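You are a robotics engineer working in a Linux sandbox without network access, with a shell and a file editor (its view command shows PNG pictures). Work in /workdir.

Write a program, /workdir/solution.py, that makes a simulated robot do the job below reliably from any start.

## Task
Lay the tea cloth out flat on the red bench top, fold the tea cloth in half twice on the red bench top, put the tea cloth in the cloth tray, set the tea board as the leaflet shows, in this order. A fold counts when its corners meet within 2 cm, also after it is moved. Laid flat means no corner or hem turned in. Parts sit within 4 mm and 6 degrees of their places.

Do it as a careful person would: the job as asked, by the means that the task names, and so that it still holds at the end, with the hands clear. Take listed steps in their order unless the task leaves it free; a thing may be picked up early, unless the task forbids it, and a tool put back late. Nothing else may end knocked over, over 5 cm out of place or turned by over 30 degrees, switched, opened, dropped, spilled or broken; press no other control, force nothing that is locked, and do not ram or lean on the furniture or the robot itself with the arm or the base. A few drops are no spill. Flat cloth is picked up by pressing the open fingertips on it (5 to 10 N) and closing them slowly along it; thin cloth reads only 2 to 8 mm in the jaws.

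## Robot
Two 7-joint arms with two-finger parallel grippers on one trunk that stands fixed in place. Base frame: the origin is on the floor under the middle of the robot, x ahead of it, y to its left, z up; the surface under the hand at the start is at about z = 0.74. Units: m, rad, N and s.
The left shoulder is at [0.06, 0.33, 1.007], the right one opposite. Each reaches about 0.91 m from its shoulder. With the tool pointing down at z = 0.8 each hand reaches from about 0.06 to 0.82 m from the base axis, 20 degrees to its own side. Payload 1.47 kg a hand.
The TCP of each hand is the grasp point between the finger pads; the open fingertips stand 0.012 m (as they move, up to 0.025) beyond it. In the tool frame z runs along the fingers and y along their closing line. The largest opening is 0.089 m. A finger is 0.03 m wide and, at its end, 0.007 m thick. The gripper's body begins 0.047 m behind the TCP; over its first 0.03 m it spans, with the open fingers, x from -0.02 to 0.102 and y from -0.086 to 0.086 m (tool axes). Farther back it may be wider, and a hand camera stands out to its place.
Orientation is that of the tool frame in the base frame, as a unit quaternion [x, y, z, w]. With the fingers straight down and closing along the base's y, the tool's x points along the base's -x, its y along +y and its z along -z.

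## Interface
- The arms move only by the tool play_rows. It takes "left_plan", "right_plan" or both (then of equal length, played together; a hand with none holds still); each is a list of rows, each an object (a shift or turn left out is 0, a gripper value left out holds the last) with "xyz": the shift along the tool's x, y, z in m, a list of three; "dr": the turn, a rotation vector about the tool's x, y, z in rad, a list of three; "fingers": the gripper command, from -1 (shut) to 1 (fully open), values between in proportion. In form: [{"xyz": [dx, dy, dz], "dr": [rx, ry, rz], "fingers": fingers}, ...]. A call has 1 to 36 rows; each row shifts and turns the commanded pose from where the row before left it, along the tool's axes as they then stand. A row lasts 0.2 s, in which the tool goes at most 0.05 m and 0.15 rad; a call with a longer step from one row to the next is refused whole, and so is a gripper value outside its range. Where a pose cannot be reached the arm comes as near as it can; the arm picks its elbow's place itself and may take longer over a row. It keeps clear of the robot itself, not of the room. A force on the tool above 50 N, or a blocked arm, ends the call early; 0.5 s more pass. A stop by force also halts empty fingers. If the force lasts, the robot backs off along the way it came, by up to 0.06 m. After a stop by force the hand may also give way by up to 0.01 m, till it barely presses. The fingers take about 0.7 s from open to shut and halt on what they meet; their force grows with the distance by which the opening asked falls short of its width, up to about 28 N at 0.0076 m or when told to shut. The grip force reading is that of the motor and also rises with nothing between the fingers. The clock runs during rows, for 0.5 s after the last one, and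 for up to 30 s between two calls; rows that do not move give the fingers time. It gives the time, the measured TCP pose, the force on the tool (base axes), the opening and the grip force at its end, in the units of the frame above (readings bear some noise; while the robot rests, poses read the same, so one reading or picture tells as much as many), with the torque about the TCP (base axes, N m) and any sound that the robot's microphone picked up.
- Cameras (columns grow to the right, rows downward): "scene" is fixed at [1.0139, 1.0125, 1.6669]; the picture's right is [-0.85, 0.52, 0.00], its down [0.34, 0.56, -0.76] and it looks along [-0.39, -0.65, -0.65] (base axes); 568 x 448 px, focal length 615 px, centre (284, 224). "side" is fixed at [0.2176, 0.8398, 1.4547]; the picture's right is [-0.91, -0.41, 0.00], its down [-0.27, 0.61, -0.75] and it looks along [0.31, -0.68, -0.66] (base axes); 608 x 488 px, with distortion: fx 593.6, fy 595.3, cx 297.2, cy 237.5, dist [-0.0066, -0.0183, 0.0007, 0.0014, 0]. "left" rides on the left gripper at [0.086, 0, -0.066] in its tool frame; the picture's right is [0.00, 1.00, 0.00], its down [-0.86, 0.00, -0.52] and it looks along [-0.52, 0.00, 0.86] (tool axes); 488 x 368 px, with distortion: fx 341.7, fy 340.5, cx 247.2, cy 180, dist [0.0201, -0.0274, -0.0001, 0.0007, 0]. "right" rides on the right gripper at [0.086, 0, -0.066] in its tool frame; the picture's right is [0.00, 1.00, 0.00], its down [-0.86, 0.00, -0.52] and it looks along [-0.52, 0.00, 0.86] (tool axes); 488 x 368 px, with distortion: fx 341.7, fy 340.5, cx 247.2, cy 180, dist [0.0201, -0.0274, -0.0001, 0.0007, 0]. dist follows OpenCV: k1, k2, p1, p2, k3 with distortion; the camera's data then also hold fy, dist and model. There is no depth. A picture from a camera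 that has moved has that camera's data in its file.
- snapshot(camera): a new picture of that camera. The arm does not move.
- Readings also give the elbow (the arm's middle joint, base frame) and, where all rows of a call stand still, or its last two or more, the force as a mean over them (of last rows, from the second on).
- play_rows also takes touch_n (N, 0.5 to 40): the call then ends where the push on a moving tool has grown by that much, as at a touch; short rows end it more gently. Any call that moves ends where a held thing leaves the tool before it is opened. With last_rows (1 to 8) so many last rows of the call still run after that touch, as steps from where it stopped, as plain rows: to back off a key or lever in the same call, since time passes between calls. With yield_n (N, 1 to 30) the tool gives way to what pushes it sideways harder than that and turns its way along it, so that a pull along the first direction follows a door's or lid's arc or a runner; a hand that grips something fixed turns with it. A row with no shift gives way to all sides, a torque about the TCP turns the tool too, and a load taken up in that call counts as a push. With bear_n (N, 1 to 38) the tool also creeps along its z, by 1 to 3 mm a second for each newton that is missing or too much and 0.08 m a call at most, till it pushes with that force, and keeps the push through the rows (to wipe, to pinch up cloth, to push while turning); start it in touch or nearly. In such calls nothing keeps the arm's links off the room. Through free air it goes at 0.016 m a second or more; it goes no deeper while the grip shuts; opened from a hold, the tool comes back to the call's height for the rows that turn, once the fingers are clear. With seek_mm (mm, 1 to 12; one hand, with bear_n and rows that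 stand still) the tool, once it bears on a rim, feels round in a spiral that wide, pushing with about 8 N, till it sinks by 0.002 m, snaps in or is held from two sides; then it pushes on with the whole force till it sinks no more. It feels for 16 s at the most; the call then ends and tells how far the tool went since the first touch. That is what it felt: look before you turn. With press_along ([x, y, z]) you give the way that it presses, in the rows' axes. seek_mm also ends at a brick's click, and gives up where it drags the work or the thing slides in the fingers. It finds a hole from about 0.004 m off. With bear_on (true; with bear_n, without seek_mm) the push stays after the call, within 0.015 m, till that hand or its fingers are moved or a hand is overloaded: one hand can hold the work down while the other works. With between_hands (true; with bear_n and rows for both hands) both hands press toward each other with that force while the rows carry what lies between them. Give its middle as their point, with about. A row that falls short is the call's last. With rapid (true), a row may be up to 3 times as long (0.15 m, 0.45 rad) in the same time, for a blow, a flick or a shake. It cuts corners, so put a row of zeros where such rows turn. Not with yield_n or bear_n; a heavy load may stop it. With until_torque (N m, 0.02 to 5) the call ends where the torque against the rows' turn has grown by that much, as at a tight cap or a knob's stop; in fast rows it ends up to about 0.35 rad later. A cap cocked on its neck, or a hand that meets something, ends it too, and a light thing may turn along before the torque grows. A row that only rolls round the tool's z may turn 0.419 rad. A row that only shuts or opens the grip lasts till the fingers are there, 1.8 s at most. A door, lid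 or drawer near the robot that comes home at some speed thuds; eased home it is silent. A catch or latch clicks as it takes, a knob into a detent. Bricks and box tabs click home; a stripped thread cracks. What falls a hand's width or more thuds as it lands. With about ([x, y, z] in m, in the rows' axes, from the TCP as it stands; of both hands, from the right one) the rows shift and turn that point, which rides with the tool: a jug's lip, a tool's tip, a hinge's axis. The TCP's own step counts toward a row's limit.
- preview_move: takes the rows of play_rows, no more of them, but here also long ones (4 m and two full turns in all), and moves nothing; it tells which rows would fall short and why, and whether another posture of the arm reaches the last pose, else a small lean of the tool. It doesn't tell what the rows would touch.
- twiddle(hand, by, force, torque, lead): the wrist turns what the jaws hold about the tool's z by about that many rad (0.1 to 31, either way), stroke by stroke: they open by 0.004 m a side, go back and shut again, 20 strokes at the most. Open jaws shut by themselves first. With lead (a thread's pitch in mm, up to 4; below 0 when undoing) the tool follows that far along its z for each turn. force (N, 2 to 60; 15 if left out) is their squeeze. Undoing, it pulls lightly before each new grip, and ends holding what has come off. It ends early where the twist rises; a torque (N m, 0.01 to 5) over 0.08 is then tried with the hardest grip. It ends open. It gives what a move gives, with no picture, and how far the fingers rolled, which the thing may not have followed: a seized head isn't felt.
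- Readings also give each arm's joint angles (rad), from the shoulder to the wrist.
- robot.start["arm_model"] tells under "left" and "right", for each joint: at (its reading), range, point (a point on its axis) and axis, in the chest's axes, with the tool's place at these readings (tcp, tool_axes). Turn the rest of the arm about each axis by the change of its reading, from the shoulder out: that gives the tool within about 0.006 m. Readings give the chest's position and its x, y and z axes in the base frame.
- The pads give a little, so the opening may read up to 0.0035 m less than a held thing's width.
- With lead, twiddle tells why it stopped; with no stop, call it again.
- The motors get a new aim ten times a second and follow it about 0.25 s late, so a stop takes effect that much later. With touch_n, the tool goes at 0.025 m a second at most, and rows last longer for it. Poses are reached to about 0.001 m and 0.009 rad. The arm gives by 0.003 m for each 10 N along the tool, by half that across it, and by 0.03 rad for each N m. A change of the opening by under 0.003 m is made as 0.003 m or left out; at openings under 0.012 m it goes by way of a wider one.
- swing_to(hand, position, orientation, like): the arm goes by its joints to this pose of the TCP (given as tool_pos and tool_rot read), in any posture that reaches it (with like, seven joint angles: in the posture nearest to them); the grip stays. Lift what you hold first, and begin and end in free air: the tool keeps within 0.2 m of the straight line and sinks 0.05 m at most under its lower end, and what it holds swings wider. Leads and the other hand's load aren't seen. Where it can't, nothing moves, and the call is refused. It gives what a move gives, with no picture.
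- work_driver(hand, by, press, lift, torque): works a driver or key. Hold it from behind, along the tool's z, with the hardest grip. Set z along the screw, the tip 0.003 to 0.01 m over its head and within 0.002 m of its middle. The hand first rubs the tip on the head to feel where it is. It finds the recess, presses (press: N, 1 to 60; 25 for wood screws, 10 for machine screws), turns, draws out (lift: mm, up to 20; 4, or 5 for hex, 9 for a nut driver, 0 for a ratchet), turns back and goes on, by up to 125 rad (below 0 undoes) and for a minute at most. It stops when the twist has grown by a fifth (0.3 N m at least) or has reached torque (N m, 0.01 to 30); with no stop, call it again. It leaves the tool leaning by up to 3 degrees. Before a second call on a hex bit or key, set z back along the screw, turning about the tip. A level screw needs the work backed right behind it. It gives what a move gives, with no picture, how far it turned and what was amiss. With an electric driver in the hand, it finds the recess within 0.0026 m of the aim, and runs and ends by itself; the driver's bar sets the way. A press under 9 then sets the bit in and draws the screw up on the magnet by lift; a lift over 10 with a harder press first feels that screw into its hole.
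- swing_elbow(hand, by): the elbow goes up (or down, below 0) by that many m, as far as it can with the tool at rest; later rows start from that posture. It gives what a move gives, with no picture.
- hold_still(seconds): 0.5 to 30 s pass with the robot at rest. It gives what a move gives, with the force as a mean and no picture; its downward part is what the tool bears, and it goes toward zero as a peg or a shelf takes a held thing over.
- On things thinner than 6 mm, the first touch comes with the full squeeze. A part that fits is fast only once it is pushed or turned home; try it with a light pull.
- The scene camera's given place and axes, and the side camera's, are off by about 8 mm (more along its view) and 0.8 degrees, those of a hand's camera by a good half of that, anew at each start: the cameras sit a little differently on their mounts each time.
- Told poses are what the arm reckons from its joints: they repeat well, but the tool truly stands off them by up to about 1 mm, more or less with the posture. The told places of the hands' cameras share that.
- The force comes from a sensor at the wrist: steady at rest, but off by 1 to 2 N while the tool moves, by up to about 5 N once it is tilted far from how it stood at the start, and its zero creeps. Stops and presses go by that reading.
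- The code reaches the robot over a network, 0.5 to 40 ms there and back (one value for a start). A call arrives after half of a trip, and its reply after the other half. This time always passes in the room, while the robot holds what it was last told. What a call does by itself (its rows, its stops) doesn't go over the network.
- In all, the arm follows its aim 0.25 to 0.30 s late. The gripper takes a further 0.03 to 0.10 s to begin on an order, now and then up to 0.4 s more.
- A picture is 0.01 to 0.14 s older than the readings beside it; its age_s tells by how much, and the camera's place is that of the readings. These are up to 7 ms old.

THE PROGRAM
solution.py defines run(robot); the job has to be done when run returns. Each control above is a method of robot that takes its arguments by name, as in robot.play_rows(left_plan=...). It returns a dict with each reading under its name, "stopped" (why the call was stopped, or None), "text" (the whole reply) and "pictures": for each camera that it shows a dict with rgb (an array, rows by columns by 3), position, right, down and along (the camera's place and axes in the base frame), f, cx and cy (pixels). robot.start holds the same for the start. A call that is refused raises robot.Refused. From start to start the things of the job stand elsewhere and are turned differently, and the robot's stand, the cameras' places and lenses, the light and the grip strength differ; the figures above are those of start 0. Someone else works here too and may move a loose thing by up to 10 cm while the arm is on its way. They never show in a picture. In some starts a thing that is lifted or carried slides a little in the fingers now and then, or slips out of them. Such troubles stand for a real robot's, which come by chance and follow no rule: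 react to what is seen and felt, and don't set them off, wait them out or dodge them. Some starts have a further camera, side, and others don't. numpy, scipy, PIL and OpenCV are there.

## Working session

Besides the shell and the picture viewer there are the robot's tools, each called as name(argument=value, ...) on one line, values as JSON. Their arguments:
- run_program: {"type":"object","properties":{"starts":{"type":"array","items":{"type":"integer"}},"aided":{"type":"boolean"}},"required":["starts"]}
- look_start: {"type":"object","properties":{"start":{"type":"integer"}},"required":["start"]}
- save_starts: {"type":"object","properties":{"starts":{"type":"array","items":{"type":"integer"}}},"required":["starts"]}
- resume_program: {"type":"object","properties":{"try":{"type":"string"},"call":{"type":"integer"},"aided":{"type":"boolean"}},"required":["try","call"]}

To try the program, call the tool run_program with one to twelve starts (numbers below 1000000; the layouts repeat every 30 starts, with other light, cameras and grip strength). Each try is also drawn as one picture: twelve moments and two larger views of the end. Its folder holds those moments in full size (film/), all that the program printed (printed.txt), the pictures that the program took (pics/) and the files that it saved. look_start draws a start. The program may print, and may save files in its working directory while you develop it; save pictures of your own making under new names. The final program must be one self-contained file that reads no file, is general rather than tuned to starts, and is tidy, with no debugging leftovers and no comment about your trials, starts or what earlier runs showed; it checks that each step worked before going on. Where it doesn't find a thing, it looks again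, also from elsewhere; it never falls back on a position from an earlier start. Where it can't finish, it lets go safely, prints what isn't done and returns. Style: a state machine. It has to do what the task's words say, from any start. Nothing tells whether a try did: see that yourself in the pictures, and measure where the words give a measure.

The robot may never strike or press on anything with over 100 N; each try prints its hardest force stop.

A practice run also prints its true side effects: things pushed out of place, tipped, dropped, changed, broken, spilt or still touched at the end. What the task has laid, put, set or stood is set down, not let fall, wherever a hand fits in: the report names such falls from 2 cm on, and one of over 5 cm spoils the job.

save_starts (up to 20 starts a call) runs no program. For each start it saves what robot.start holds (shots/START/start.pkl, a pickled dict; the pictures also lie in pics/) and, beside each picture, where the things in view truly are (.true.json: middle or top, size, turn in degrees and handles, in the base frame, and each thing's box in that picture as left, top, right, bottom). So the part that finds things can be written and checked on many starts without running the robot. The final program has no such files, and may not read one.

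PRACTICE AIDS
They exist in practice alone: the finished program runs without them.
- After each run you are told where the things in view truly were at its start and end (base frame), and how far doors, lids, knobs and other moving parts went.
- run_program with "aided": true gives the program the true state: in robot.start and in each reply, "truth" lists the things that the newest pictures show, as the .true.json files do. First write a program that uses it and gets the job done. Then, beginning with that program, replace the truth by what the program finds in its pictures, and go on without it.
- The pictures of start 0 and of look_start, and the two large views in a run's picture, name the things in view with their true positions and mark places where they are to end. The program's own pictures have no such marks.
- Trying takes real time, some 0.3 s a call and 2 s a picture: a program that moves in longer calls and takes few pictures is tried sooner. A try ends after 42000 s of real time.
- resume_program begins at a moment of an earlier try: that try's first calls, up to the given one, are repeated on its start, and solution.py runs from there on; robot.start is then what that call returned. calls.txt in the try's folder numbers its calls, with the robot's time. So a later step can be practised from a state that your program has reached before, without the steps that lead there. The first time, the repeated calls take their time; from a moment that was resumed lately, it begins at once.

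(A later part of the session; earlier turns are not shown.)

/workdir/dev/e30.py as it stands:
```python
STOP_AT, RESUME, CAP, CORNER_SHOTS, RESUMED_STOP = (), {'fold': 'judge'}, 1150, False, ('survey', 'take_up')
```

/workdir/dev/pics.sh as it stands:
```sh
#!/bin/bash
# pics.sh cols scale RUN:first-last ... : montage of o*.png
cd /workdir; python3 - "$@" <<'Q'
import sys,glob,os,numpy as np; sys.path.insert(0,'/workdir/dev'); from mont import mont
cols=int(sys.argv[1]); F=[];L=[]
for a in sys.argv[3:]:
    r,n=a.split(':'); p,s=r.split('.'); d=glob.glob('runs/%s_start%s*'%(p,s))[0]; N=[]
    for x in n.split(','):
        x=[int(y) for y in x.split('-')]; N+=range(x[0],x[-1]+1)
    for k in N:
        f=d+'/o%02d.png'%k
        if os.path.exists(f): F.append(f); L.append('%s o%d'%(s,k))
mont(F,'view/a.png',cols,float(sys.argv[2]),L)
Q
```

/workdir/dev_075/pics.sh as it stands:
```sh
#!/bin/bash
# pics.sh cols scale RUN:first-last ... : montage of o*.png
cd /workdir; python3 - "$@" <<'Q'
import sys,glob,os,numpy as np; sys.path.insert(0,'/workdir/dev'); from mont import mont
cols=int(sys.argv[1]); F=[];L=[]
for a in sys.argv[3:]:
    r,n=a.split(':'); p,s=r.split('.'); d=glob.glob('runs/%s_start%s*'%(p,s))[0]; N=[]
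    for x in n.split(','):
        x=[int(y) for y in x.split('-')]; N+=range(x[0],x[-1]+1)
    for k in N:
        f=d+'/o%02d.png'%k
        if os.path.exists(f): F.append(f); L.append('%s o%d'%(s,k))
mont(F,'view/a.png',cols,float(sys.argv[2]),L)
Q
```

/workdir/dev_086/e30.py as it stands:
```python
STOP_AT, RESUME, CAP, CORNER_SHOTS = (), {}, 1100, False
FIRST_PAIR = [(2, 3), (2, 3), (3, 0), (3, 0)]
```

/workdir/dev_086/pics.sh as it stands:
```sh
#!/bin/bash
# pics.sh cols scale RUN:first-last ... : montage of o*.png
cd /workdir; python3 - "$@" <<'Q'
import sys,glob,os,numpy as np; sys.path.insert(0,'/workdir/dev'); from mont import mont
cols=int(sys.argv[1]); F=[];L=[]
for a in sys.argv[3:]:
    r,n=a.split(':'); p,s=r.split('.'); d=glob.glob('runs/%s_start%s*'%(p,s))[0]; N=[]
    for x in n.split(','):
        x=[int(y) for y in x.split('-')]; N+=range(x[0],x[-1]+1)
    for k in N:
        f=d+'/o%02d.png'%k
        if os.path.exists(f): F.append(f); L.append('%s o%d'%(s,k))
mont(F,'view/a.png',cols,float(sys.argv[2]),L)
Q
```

```bash
cd /workdir; dev/pics.sh 6 0.62 087.270:4-6,9-11 087.288:4-6,13-15 087.286:14-19 087.274:4-9; grep -A9 "o5 sides" runs/087_start270/log.txt | cut -c1-200;  grep -A8 "o5 sides" runs/087_start288/log.txt | cut -c1-200
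```

```text
  o5 sides [283 277 291 260] area .892 cuts [9 1 5 2] dent 13 true (0.88 array([278 279 289 225]) array([403 351]))
hem cost 4.32
> smooth call 259 t 441.3 wall 730
   pulled | l [.645 .034 .743] w0.0136 | r [ .387 -.199  .741] w0.0136 
   pulled | l [.428 .071 .74 ] w0.0136 | r [ .665 -.179  .74 ] w0.0136 
   swept | l [.389 .111 .742] w0.0136 
> judge call 278 t 488.6 wall 812
  o6 sides [ 37 273  90 303] area .144 cuts [20 13 15 36] dent 32 true (0.34 array([186 183 138 119]) array([227  28]))
> slide_heap call 282 t 498.1 wall 819
slide [-.132 -.192] .2329030167698745
  o5 sides [285 303 285 259] area .907 cuts [ 2 -2  2 20] dent 15 true (0.9 array([279 282 293 210]) array([412 335]))
hem cost 2.56
> smooth call 221 t 393.4 wall 694
   pulled | l [.433 .001 .742] w0.014 | r [ .729 -.19   .742] w0.014 
straighten right [ .312  .869 -.204] [ .728 -.19   .896]
   pulled | l [ .651 -.017  .742] w0.014 | r [ .476 -.277  .742] w0.0144 
   swept | l [.694 .049 .743] w0.0148 
> judge call 242 t 443.1 wall 822
  o6 sides [173 216  73 211] area .180 cuts [ 3  9 22  4] dent 50 true (0.35 array([175 157 237 264]) array([289 128]))
```

View /workdir/view/a.png

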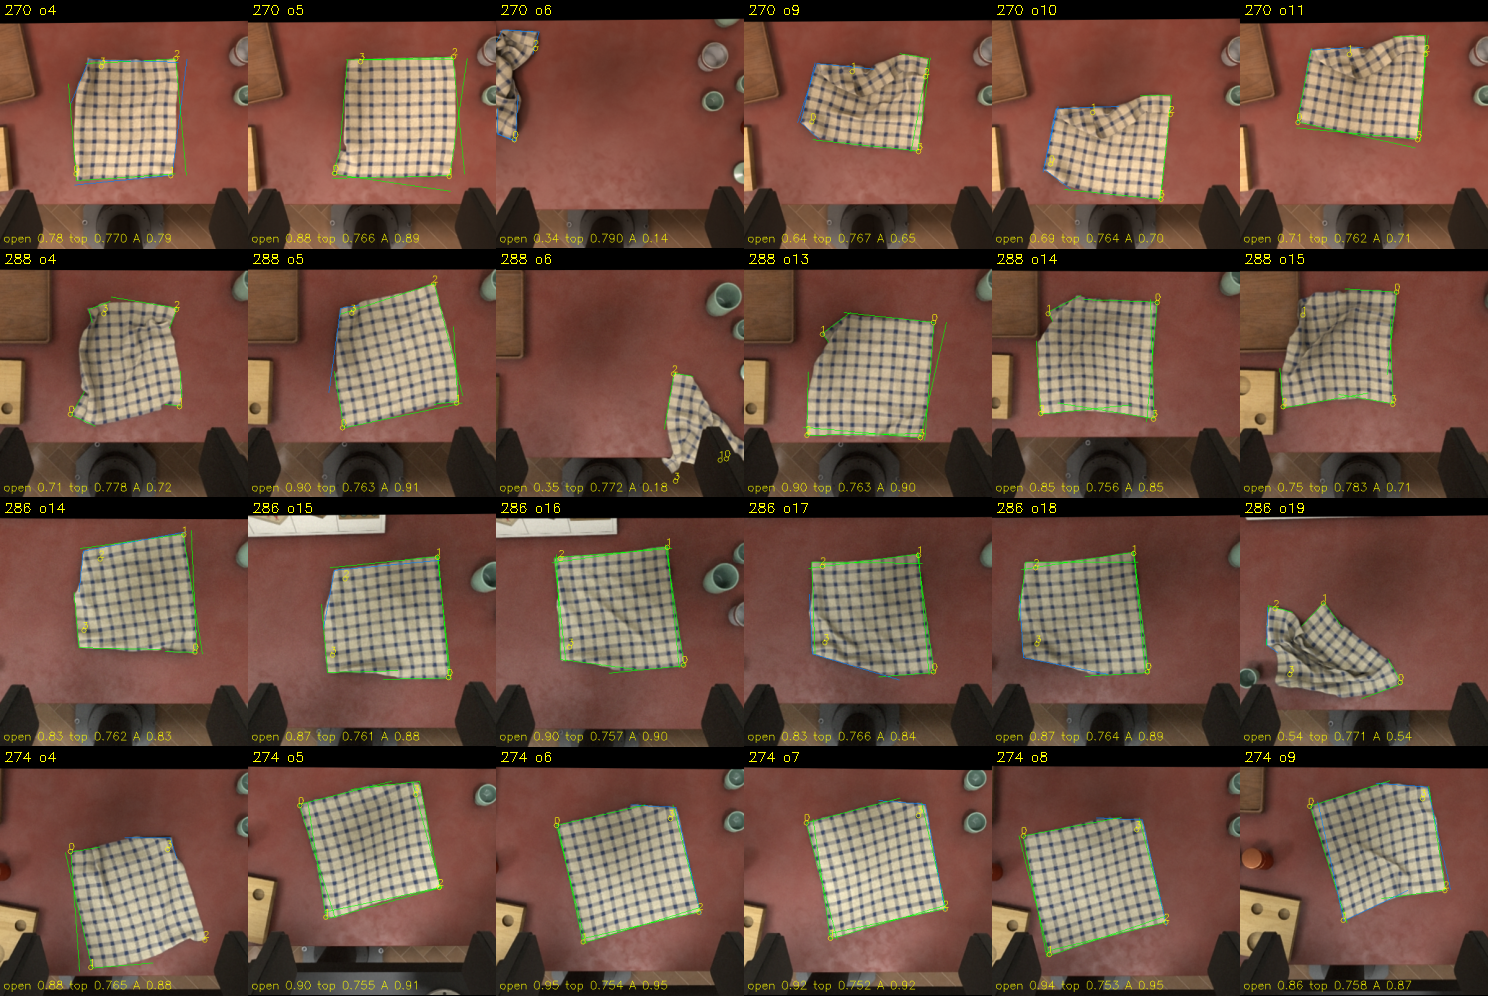

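```bash
cd /workdir
grep -h -E "sides|^tow|^> smooth" runs/087_start274/log.txt | sed -n 4,40p | cut -c1-135 | sed 's/array//g; s/call.*//'; dev/pics.sh 6 0.62 087.274:10-21 087.278:17-22
```

```text
tow [-.976 -.217] .10233226475258453 ['left'] blunt [. . . .] short [1.5 1.5 1.5 1.5]
  o4 sides [306 291 261 252] area .878 cuts [ 3  1 -5 -2] dent 15 true (0.88 ([236 285 284 237]) ([390 341]))
> smooth 
  o5 sides [288 277 265 291] area .909 cuts [9 5 5 7] dent 6 true (0.9 ([282 277 284 233]) ([392 369]))
> smooth 
  o6 sides [293 289 273 290] area .947 cuts [7 5 1 5] dent 13 true (0.95 ([277 288 290 237]) ([404 365]))
> smooth 
  o7 sides [289 281 273 286] area .922 cuts [7 4 1 5] dent 13 true (0.92 ([273 285 286 236]) ([396 365]))
tow [-.23   .973] .1259559641952113 ['right'] blunt [.069 .    .    .   ] short [.571 .699 .571 .699]
  o8 sides [294 295 266 291] area .948 cuts [ 6  5 -1  5] dent 10 true (0.94 ([275 294 293 234]) ([403 368]))
> smooth 
  o9 sides [284 259 267 283] area .866 cuts [ 3  6 -1  4] dent 15 true (0.86 ([273 288 257 229]) ([385 351]))
tow [ .232 -.973] .08108203292867439 ['right'] blunt [. . . .] short [1.195 .986 1.195 .986]
  o10 sides [279 283 271 292] area .916 cuts [ 2  5 -1  4] dent 15 true (0.91 ([277 283 282 233]) ([394 365]))
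tow [-.982 -.191] .10307180410825731 ['right'] blunt [. . . .] short [.374 1.    .374 1.   ]
  o11 sides [299 281 276 286] area .929 cuts [-1 20 -2  3] dent 31 true (0.94 ([271 289 293 235]) ([401 365]))
> smooth 
  o12 sides [300 291 275 294] area .970 cuts [ 2  4 -1  5] dent 10 true (0.97 ([282 295 296 238]) ([415 367]))
tow [.984 .18 ] .0911813084651916 ['right'] blunt [. . . .] short [.157 .368 .157 .368]
  o13 sides [304 289 277 291] area .973 cuts [4 4 0 6] dent 10 true (0.97 ([283 296 295 238]) ([414 369]))
tow [-.127  .992] .10147755658446961 ['right'] blunt [. . . .] short [.273 .212 .273 .212]
  o14 sides [298 295 274 296] area .977 cuts [3 5 0 4] dent 10 true (0.97 ([283 295 297 238]) ([414 371]))
> smooth 
  o15 sides [300 287 268 286] area .939 cuts [-5  4  0  3] dent 12 true (0.94 ([276 294 292 230]) ([400 370]))
  o16 sides [298 297 269 278] area .935 cuts [ 4 -2 -2  4] dent 16 true (0.93 ([268 288 294 210]) ([382 363]))
> smooth 
  o17 sides [292 289 279 294] area .956 cuts [-1  4 -1  4] dent 15 true (0.96 ([274 290 292 234]) ([414 352]))
tow [-.997 -.075] .15928198291183343 ['left'] blunt [. . . .] short [.182 .466 .182 .466]
  o18 sides [296 283 288 292] area .963 cuts [-1  2  1  5] dent 18 true (0.97 ([266 292 296 242]) ([412 359]))
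tow [1.    .021] .1437910880301247 ['right'] blunt [. . . .] short [.355 .154 .355 .154]
  o19 sides [298 289 284 291] area .971 cuts [-1  3  0  4] dent 16 true (0.97 ([272 292 294 237]) ([412 359]))
> smooth 
  o20 sides [288 284 287 286] area .947 cuts [5 1 4 4] dent 18 true (0.93 ([269 282 293 241]) ([399 367]))
```

View /workdir/view/a.png

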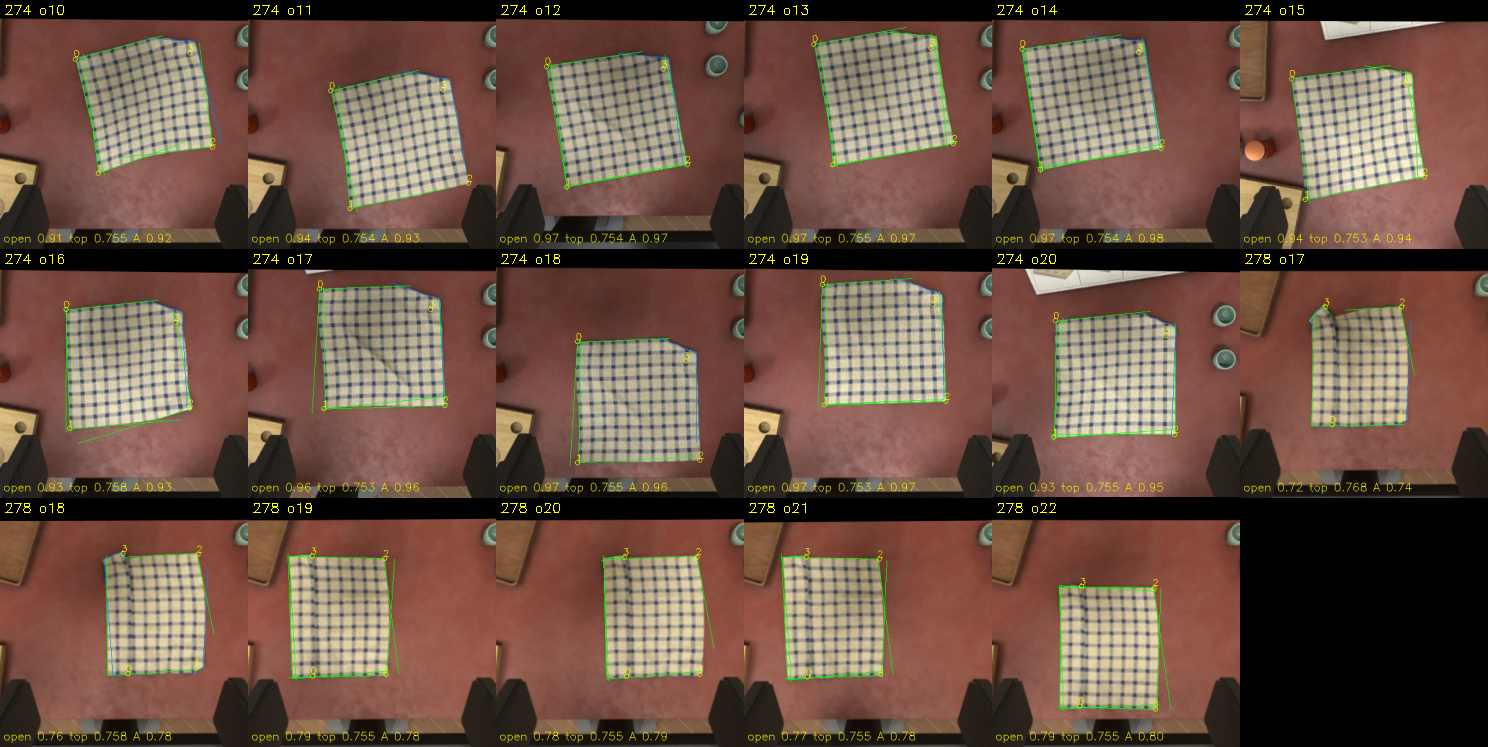

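```bash
cd /workdir; wc dev/m_*.py dev/x_dbg.py dev/e30.py dev/head* ; cat dev/mk.sh
```

```text
   138    743   6943 dev/m_arm.py
   325   2369  19155 dev/m_bench.py
   792   5498  44615 dev/m_cloth.py
   147    779   5512 dev/m_geo.py
   217    948   9336 dev/m_job.py
   269   1881  15510 dev/m_parts.py
   101    622   5110 dev/m_view.py
   140   1181   9384 dev/x_dbg.py
     1     13    109 dev/e30.py
    11     92    773 dev/head.py
  2141  14126 116447 total
#!/bin/bash
cd /workdir/dev; cat head.py m_geo.py m_arm.py m_view.py m_bench.py m_parts.py m_cloth.py m_job.py x_dbg.py "$@" > ../solution.py; python3 -m py_compile ../solution.py && rm -rf ../__pycache__
python3 /workdir/dev/names.py
```

```bash
cd /workdir; cat dev/head* dev/m_geo.py dev/m_arm.py
```

```text
import numpy as np, cv2, json, pickle, os, sys
from collections import Counter, namedtuple
from contextlib import contextmanager, suppress
from itertools import chain, permutations, product
from scipy import ndimage, optimize, spatial
from scipy.spatial.transform import Rotation as Rot
START = int(os.getcwd().split('start')[-1].split('_')[0]) if 'start' in os.getcwd() else 0
_log = open('log.txt', 'a') if 'runs' in os.getcwd() else sys.stdout
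def log(*a): print(' '.join(str(x) for x in a).replace(', ', ' ').replace(' 0.', ' .').replace('[0.', '[.').replace('-0.', '-.').replace('np.float64', ''), file=_log, flush=True)
np.set_printoptions(precision=3, suppress=True, linewidth=200)
def truth(rep, name): return [t for t in rep.get('truth', []) if t['name'] == name]
PI = np.pi
HANDS = ("left", "right")
OTHER = {"left": "right", "right": "left"}
SIDE = {"left": 1.0, "right": -1.0}
SHOULDER = {"left": np.array([0.06, 0.33, 1.007]), "right": np.array([0.06, -0.33, 1.007])}
BENCH_Z = 0.74
OPEN = 0.089
UPPER_ARM, FOREARM = 0.298, 0.351
CAMERA_AT = np.array([0.086, 0.0, -0.066])
CAMERA_AXES = np.array([[0, 1, 0], [-0.855, 0, -0.518], [-0.518, 0, 0.855]]).T
CAMERA_TILT = 0.545
HAND_BALLS = np.array([  # x, y, z in the tool frame and radius
    [0, 0, 0.005, 0.022], [0, 0.03, -0.055, 0.04], [0, -0.03, -0.055, 0.04], [0, 0, -0.11, 0.058],
    [-0.03, 0, -0.11, 0.035], [0.088, 0, -0.072, 0.03], [0, 0, -0.18, 0.05], [0, 0, -0.25, 0.06]])


class Trouble(Exception):
    """A step did not come out as it should."""


def wrap(angle):
    return (angle + PI) % (2 * PI) - PI


def norm(v):
    return np.linalg.norm(v, axis=-1)


def unit(v):
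    return np.asarray(v, float) / max(norm(v), 1e-12)


def heading(angle):
    return np.array([np.cos(angle), np.sin(angle)])


def angle_of(v):
    return float(np.arctan2(v[1], v[0]))


def across(v):
    return np.array([-v[1], v[0]])


def turned(v, angle):
    return np.asarray(v, float) @ np.array([heading(angle), across(heading(angle))])


def above(xy, height):
    return np.array([xy[0], xy[1], BENCH_Z + height])


def tip_length(width):
    """How far the fingertips stand beyond the TCP at an opening."""
    return np.sqrt(0.055 ** 2 - (width / 2 - 0.009) ** 2) - 0.030


def finger_command(width):
    return float(np.clip(2 * width / OPEN - 1, -1, 1))


# A pose is [x, y, z, yaw, lean x, lean y]. The hand's camera looks along the yaw, the
# jaws close across it, and the lean is the way in which the fingers tip from straight down.

def rotation(pose):
    lean = Rot.from_rotvec([pose[5], -pose[4], 0]).as_matrix()
    return lean @ Rot.from_euler("z", pose[3]).as_matrix() @ np.diag([-1.0, 1.0, -1.0])


def easy_yaw(hand, point):
    """The yaw at which the last joint stands in the middle of its range."""
    return angle_of(point[:2] - SHOULDER[hand][:2]) + PI


def twist(hand, point, yaw):
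    return wrap(yaw - easy_yaw(hand, point))


def flange_of(hand, pose):
    """Where the last joint is, seen from the shoulder."""
    return pose[:3] - 0.2467 * rotation(pose)[:, 2] - SHOULDER[hand]


def wrist_distance(hand, pose):
    z, flange = rotation(pose)[:, 2], flange_of(hand, pose)
    return norm(flange - 0.076 * unit(flange - z * (flange @ z)))


def reach(hand, xy):
    return norm(np.asarray(xy)[..., :2] - SHOULDER[hand][:2])


def pose_at(hand, point, yaw, lean=(0, 0), beyond=0.0):
    """The pose with the spot `beyond` the TCP at a point, leaning outward if the reach needs it."""
    point = np.asarray(point, float)
    outward = unit(point[:2] - SHOULDER[hand][:2])
    for extra in np.arange(0, 0.9, 0.01):
        pose = np.r_[point, yaw, np.add(lean, extra * outward)]
        pose[:3] -= beyond * rotation(pose)[:, 2]
        if wrist_distance(hand, pose) < 0.636:
            break
    return pose


def view_pose(target, distance, yaw, tilt=CAMERA_TILT, hand=None):
    """The pose that aims a hand's camera at a target. The full tilt looks straight down; with
    the hand named, it looks as much aslant as keeps the wrist in reach and away from the shoulder."""
    outward = unit(target[:2] - SHOULDER[hand][:2]) if hand else 0
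    for extra in sorted(np.arange(-0.6, 0.9, 0.02), key=abs):
        pose = np.r_[0, 0, 0, yaw, extra * outward - tilt * heading(yaw)]
        pose[:3] = target - rotation(pose) @ (CAMERA_AT + distance * CAMERA_AXES[:, 2])
        if not hand or wrist_distance(hand, pose) < 0.63 and norm(flange_of(hand, pose)[:2]) > 0.28:
            break
    return pose


def hand_shape(width):
    """Balls that cover the hand at an opening: x, y, z in the tool frame and radius."""
    finger = [(x, y, z, radius) for x in (-0.01, 0, 0.01)
              for y, z, radius in ((0.0035, tip_length(width) - 0.004, 0.005), (0.005, 0.003, 0.006), (0.009, -0.018, 0.009))]
    finger += [(0, 0.018, -0.042, 0.017), (0, 0.02, -0.065, 0.022)]
    return np.array([(x, side * (width / 2 + y), z, radius) for x, y, z, radius in finger for side in (-1, 1)]
                    + [(0, 0, -0.085, 0.038), (0.05, 0, -0.073, 0.025), (0.085, 0, -0.073, 0.026), (0, 0, -0.13, 0.06), (0, 0, -0.2, 0.06)])


def placed(poses, shape):
    return np.array([pose[:3] + shape[:, :3] @ rotation(pose).T for pose in poses])


def arm_balls(hand, pose, elbow=None):
    """The centres and radii of balls that cover an arm. An elbow that isn't given points upward."""
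    R, shoulder = rotation(pose), SHOULDER[hand]
    centres = pose[:3] + HAND_BALLS[:, :3] @ R.T
    inward = unit(shoulder - centres[-1])
    wrist = centres[-1] + 0.076 * unit(inward - R[:, 2] * (inward @ R[:, 2]))
    if elbow is None:
        way, length = unit(wrist - shoulder), norm(wrist - shoulder)
        along = np.clip((UPPER_ARM ** 2 - FOREARM ** 2 + length ** 2) / (2 * length), -UPPER_ARM, UPPER_ARM)
        elbow = shoulder + along * way + np.sqrt(UPPER_ARM ** 2 - along ** 2) * unit([0, 0, 1] - way * way[2])
    links = np.vstack([np.linspace(wrist, elbow, 7), np.linspace(elbow, shoulder, 5)[1:]])
    return np.vstack([centres, links]), np.r_[HAND_BALLS[:, 3], np.full(len(links), 0.062)]


def arm_gap(poses):
    """The room between the two arms."""
    (a, ra), (b, rb) = (arm_balls(hand, poses[hand]) for hand in HANDS)
    return (norm(a[:, None] - b[None]) - ra[:, None] - rb[None]).min()
HOME = {"left": np.array([0.44, 0.45, 1.1, PI, 0, 0]), "right": np.array([0.5, -0.27, 1.1, PI, 0, 0])}


class Arms:
    """Moves both arms through lists of poses and keeps the last readings."""

    def __init__(self, robot):
        self.robot = robot
        self.last = robot.start
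        self.mounts = {hand: np.zeros(6) for hand in HANDS}
        self.rest = {"left": pose_at("left", [0.42, 0.58, 1.08], PI), "right": pose_at("right", [0.5, -0.35, 1.08], PI)}

    def pose(self, hand):
        R = Rot.from_quat(self.last[hand + "_tool_rot"]).as_matrix()
        lean = unit(R[:2, 2]) * np.arctan2(norm(R[:2, 2]), -R[2, 2])
        level = Rot.from_rotvec([lean[1], -lean[0], 0]).as_matrix().T @ R
        return np.r_[self.last[hand + "_tool_pos"], angle_of(-level[:, 0]), lean]

    def width(self, hand):
        return self.last[hand + "_width"]

    def tip(self, hand):
        pose = self.pose(hand)
        return pose[:3] + tip_length(self.width(hand)) * rotation(pose)[:, 2]

    def call(self, control, **arguments):
        try:
            self.last = control(**arguments)
        except self.robot.Refused as refusal:
            raise Trouble("a call was refused: %s" % refusal) from None
        return self.last["stopped"]

    def play(self, plans, **options):
        return self.call(self.robot.play_rows, **{hand + "_plan": rows for hand, rows in plans.items()}, **options)

    def rows(self, ways, step, turn):
        tracks = {}
        for hand, way in ways.items():
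            track = np.vstack([self.pose(hand), way])
            track[:, 3] = [easy_yaw(hand, p) + twist(hand, p, p[3]) for p in track]
            tracks[hand] = track
        legs = np.diff(np.array(list(tracks.values())), axis=1)
        counts = np.ceil(np.maximum(norm(legs[..., :3]) / step, norm(legs[..., 3:]) / turn).max(0) + 1e-6).astype(int)
        plans = {}
        for hand, track in tracks.items():
            poses = np.vstack([track[:1]] + [np.linspace(track[i], track[i + 1], n + 1)[1:] for i, n in enumerate(counts)])
            turns = [rotation(p) for p in poses]
            plans[hand] = [{"xyz": (turns[i].T @ (poses[i + 1, :3] - poses[i, :3])).tolist(),
                            "dr": Rot.from_matrix(turns[i].T @ turns[i + 1]).as_rotvec().tolist()}
                           for i in range(len(poses) - 1)]
        return plans

    def move(self, ways, step=0.045, turn=0.13, width=None, **options):
        """Takes each hand through its poses. Returns why it stopped if options allow a stop."""
        ways = {hand: np.array([pose_at(hand, p[:3], p[3], p[4:]) for p in np.atleast_2d(way)]) for hand, way in ways.items()}
        if step <= 0.005:
            self.wait(0.5)
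        plans = self.rows(ways, step, turn)
        if width is not None:
            for rows in plans.values():
                rows[0]["fingers"] = finger_command(width)
        for first in range(0, len(next(iter(plans.values()))), 36):
            stopped = self.play({hand: rows[first:first + 36] for hand, rows in plans.items()}, **options)
            if stopped and options:
                return stopped
            if stopped:
                raise Trouble("a move was stopped: " + str(stopped))
        for hand, way in ways.items():
            if norm(self.pose(hand)[:3] - way[-1, :3]) > 0.015:
                log("SHORT", hand, way[-1], self.pose(hand), self.last[hand + "_joint angles"])
                raise Trouble("the %s hand fell short" % hand)
        return None

    def shift(self, hands, by, **options):
        return self.move({hand: self.pose(hand) + np.r_[by, 0, 0, 0] for hand in hands}, **options)

    def nudge(self, steps, **options):
        """Shifts each hand by its steps from where it was last told to be, as while it presses on something."""
        return self.play({hand: [{"xyz": (rotation(self.pose(hand)).T @ step).tolist()} for step in own]
                          for hand, own in steps.items()}, **options)

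    def grip(self, hands, width):
        self.play({hand: [{"fingers": finger_command(width)}] for hand in hands})

    def wait(self, seconds):
        self.call(self.robot.hold_still, seconds=seconds)

    def swing(self, hand, pose):
        """Goes to a pose by the joints, into the posture with the elbow up and the wrist untwisted."""
        bearing = easy_yaw(hand, pose) - PI
        like = [-SIDE[hand] * bearing, -0.3, 0, 2.0, 0, 1.4, 0]
        self.call(self.robot.swing_to, hand=hand, position=pose[:3].tolist(), like=like,
                  orientation=Rot.from_matrix(rotation(pose)).as_quat().tolist())

    def askew(self, hand):
        """Whether an elbow has wandered aside."""
        return abs(self.last[hand + "_joint angles"][2]) > 0.5 or self.last[hand + "_elbow"][2] < SHOULDER[hand][2] + 0.2

    def halfway(self, hand):
        """A pose on the way to the place of rest that keeps the wrist away from the shoulder."""
        pose = self.pose(hand)
        middle = (pose + self.rest[hand]) / 2
        middle[:2] += unit(middle[:2] - SHOULDER[hand][:2]) * max(0.44 - reach(hand, middle), 0)
        middle[3] = easy_yaw(hand, middle) + (twist(hand, pose, pose[3]) + twist(hand, self.rest[hand], PI)) / 2
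        return middle

    def park(self, hands):
        """Takes hands that are in free air to their places of rest, and brings back their elbows.
        The right elbow comes back first, as a wall may stand on its side."""
        ways = {hand: [self.halfway(hand), self.rest[hand]] for hand in hands
                if norm(self.pose(hand)[:3] - self.rest[hand][:3]) > 0.01 and not (hand == "right" and self.askew(hand))}
        if ways:
            self.move(ways)
        for hand in filter(self.askew, hands):
            dbg(log, "straighten", hand, np.array(self.last[hand + "_joint angles"][:3]), self.pose(hand)[:3])
            if hand == "right" and arm_gap({hand: HOME[hand], "left": self.pose("left")}) > 0.1:
                self.swing(hand, HOME[hand])
                self.move({hand: self.rest[hand]})
            else:
                self.swing(hand, self.rest[hand])

    def untangle(self):
        """Frees arms that have run into each other or to the end of a joint."""
        for hand in 2 * HANDS:
            with suppress(Trouble):
                self.shift([hand], [0, 0, 0.05], step=0.02, rapid=False)
            with suppress(Trouble):
                self.shift([hand], 0.1 * unit(HOME[hand][:3] - self.pose(hand)[:3]), step=0.02, rapid=False)
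        for hand in 2 * HANDS:
            with suppress(Trouble):
                self.swing(hand, HOME[hand])

    def view(self, hand, settle=0.5):
        self.wait(settle)
        self.shot = self.robot.snapshot(camera=hand)
        view = View(self.shot["pictures"][hand], self.width(hand), self.mounts[hand])
        view.hide(*arm_balls(OTHER[hand], self.pose(OTHER[hand]), np.array(self.last[OTHER[hand] + "_elbow"])))
        return view
```

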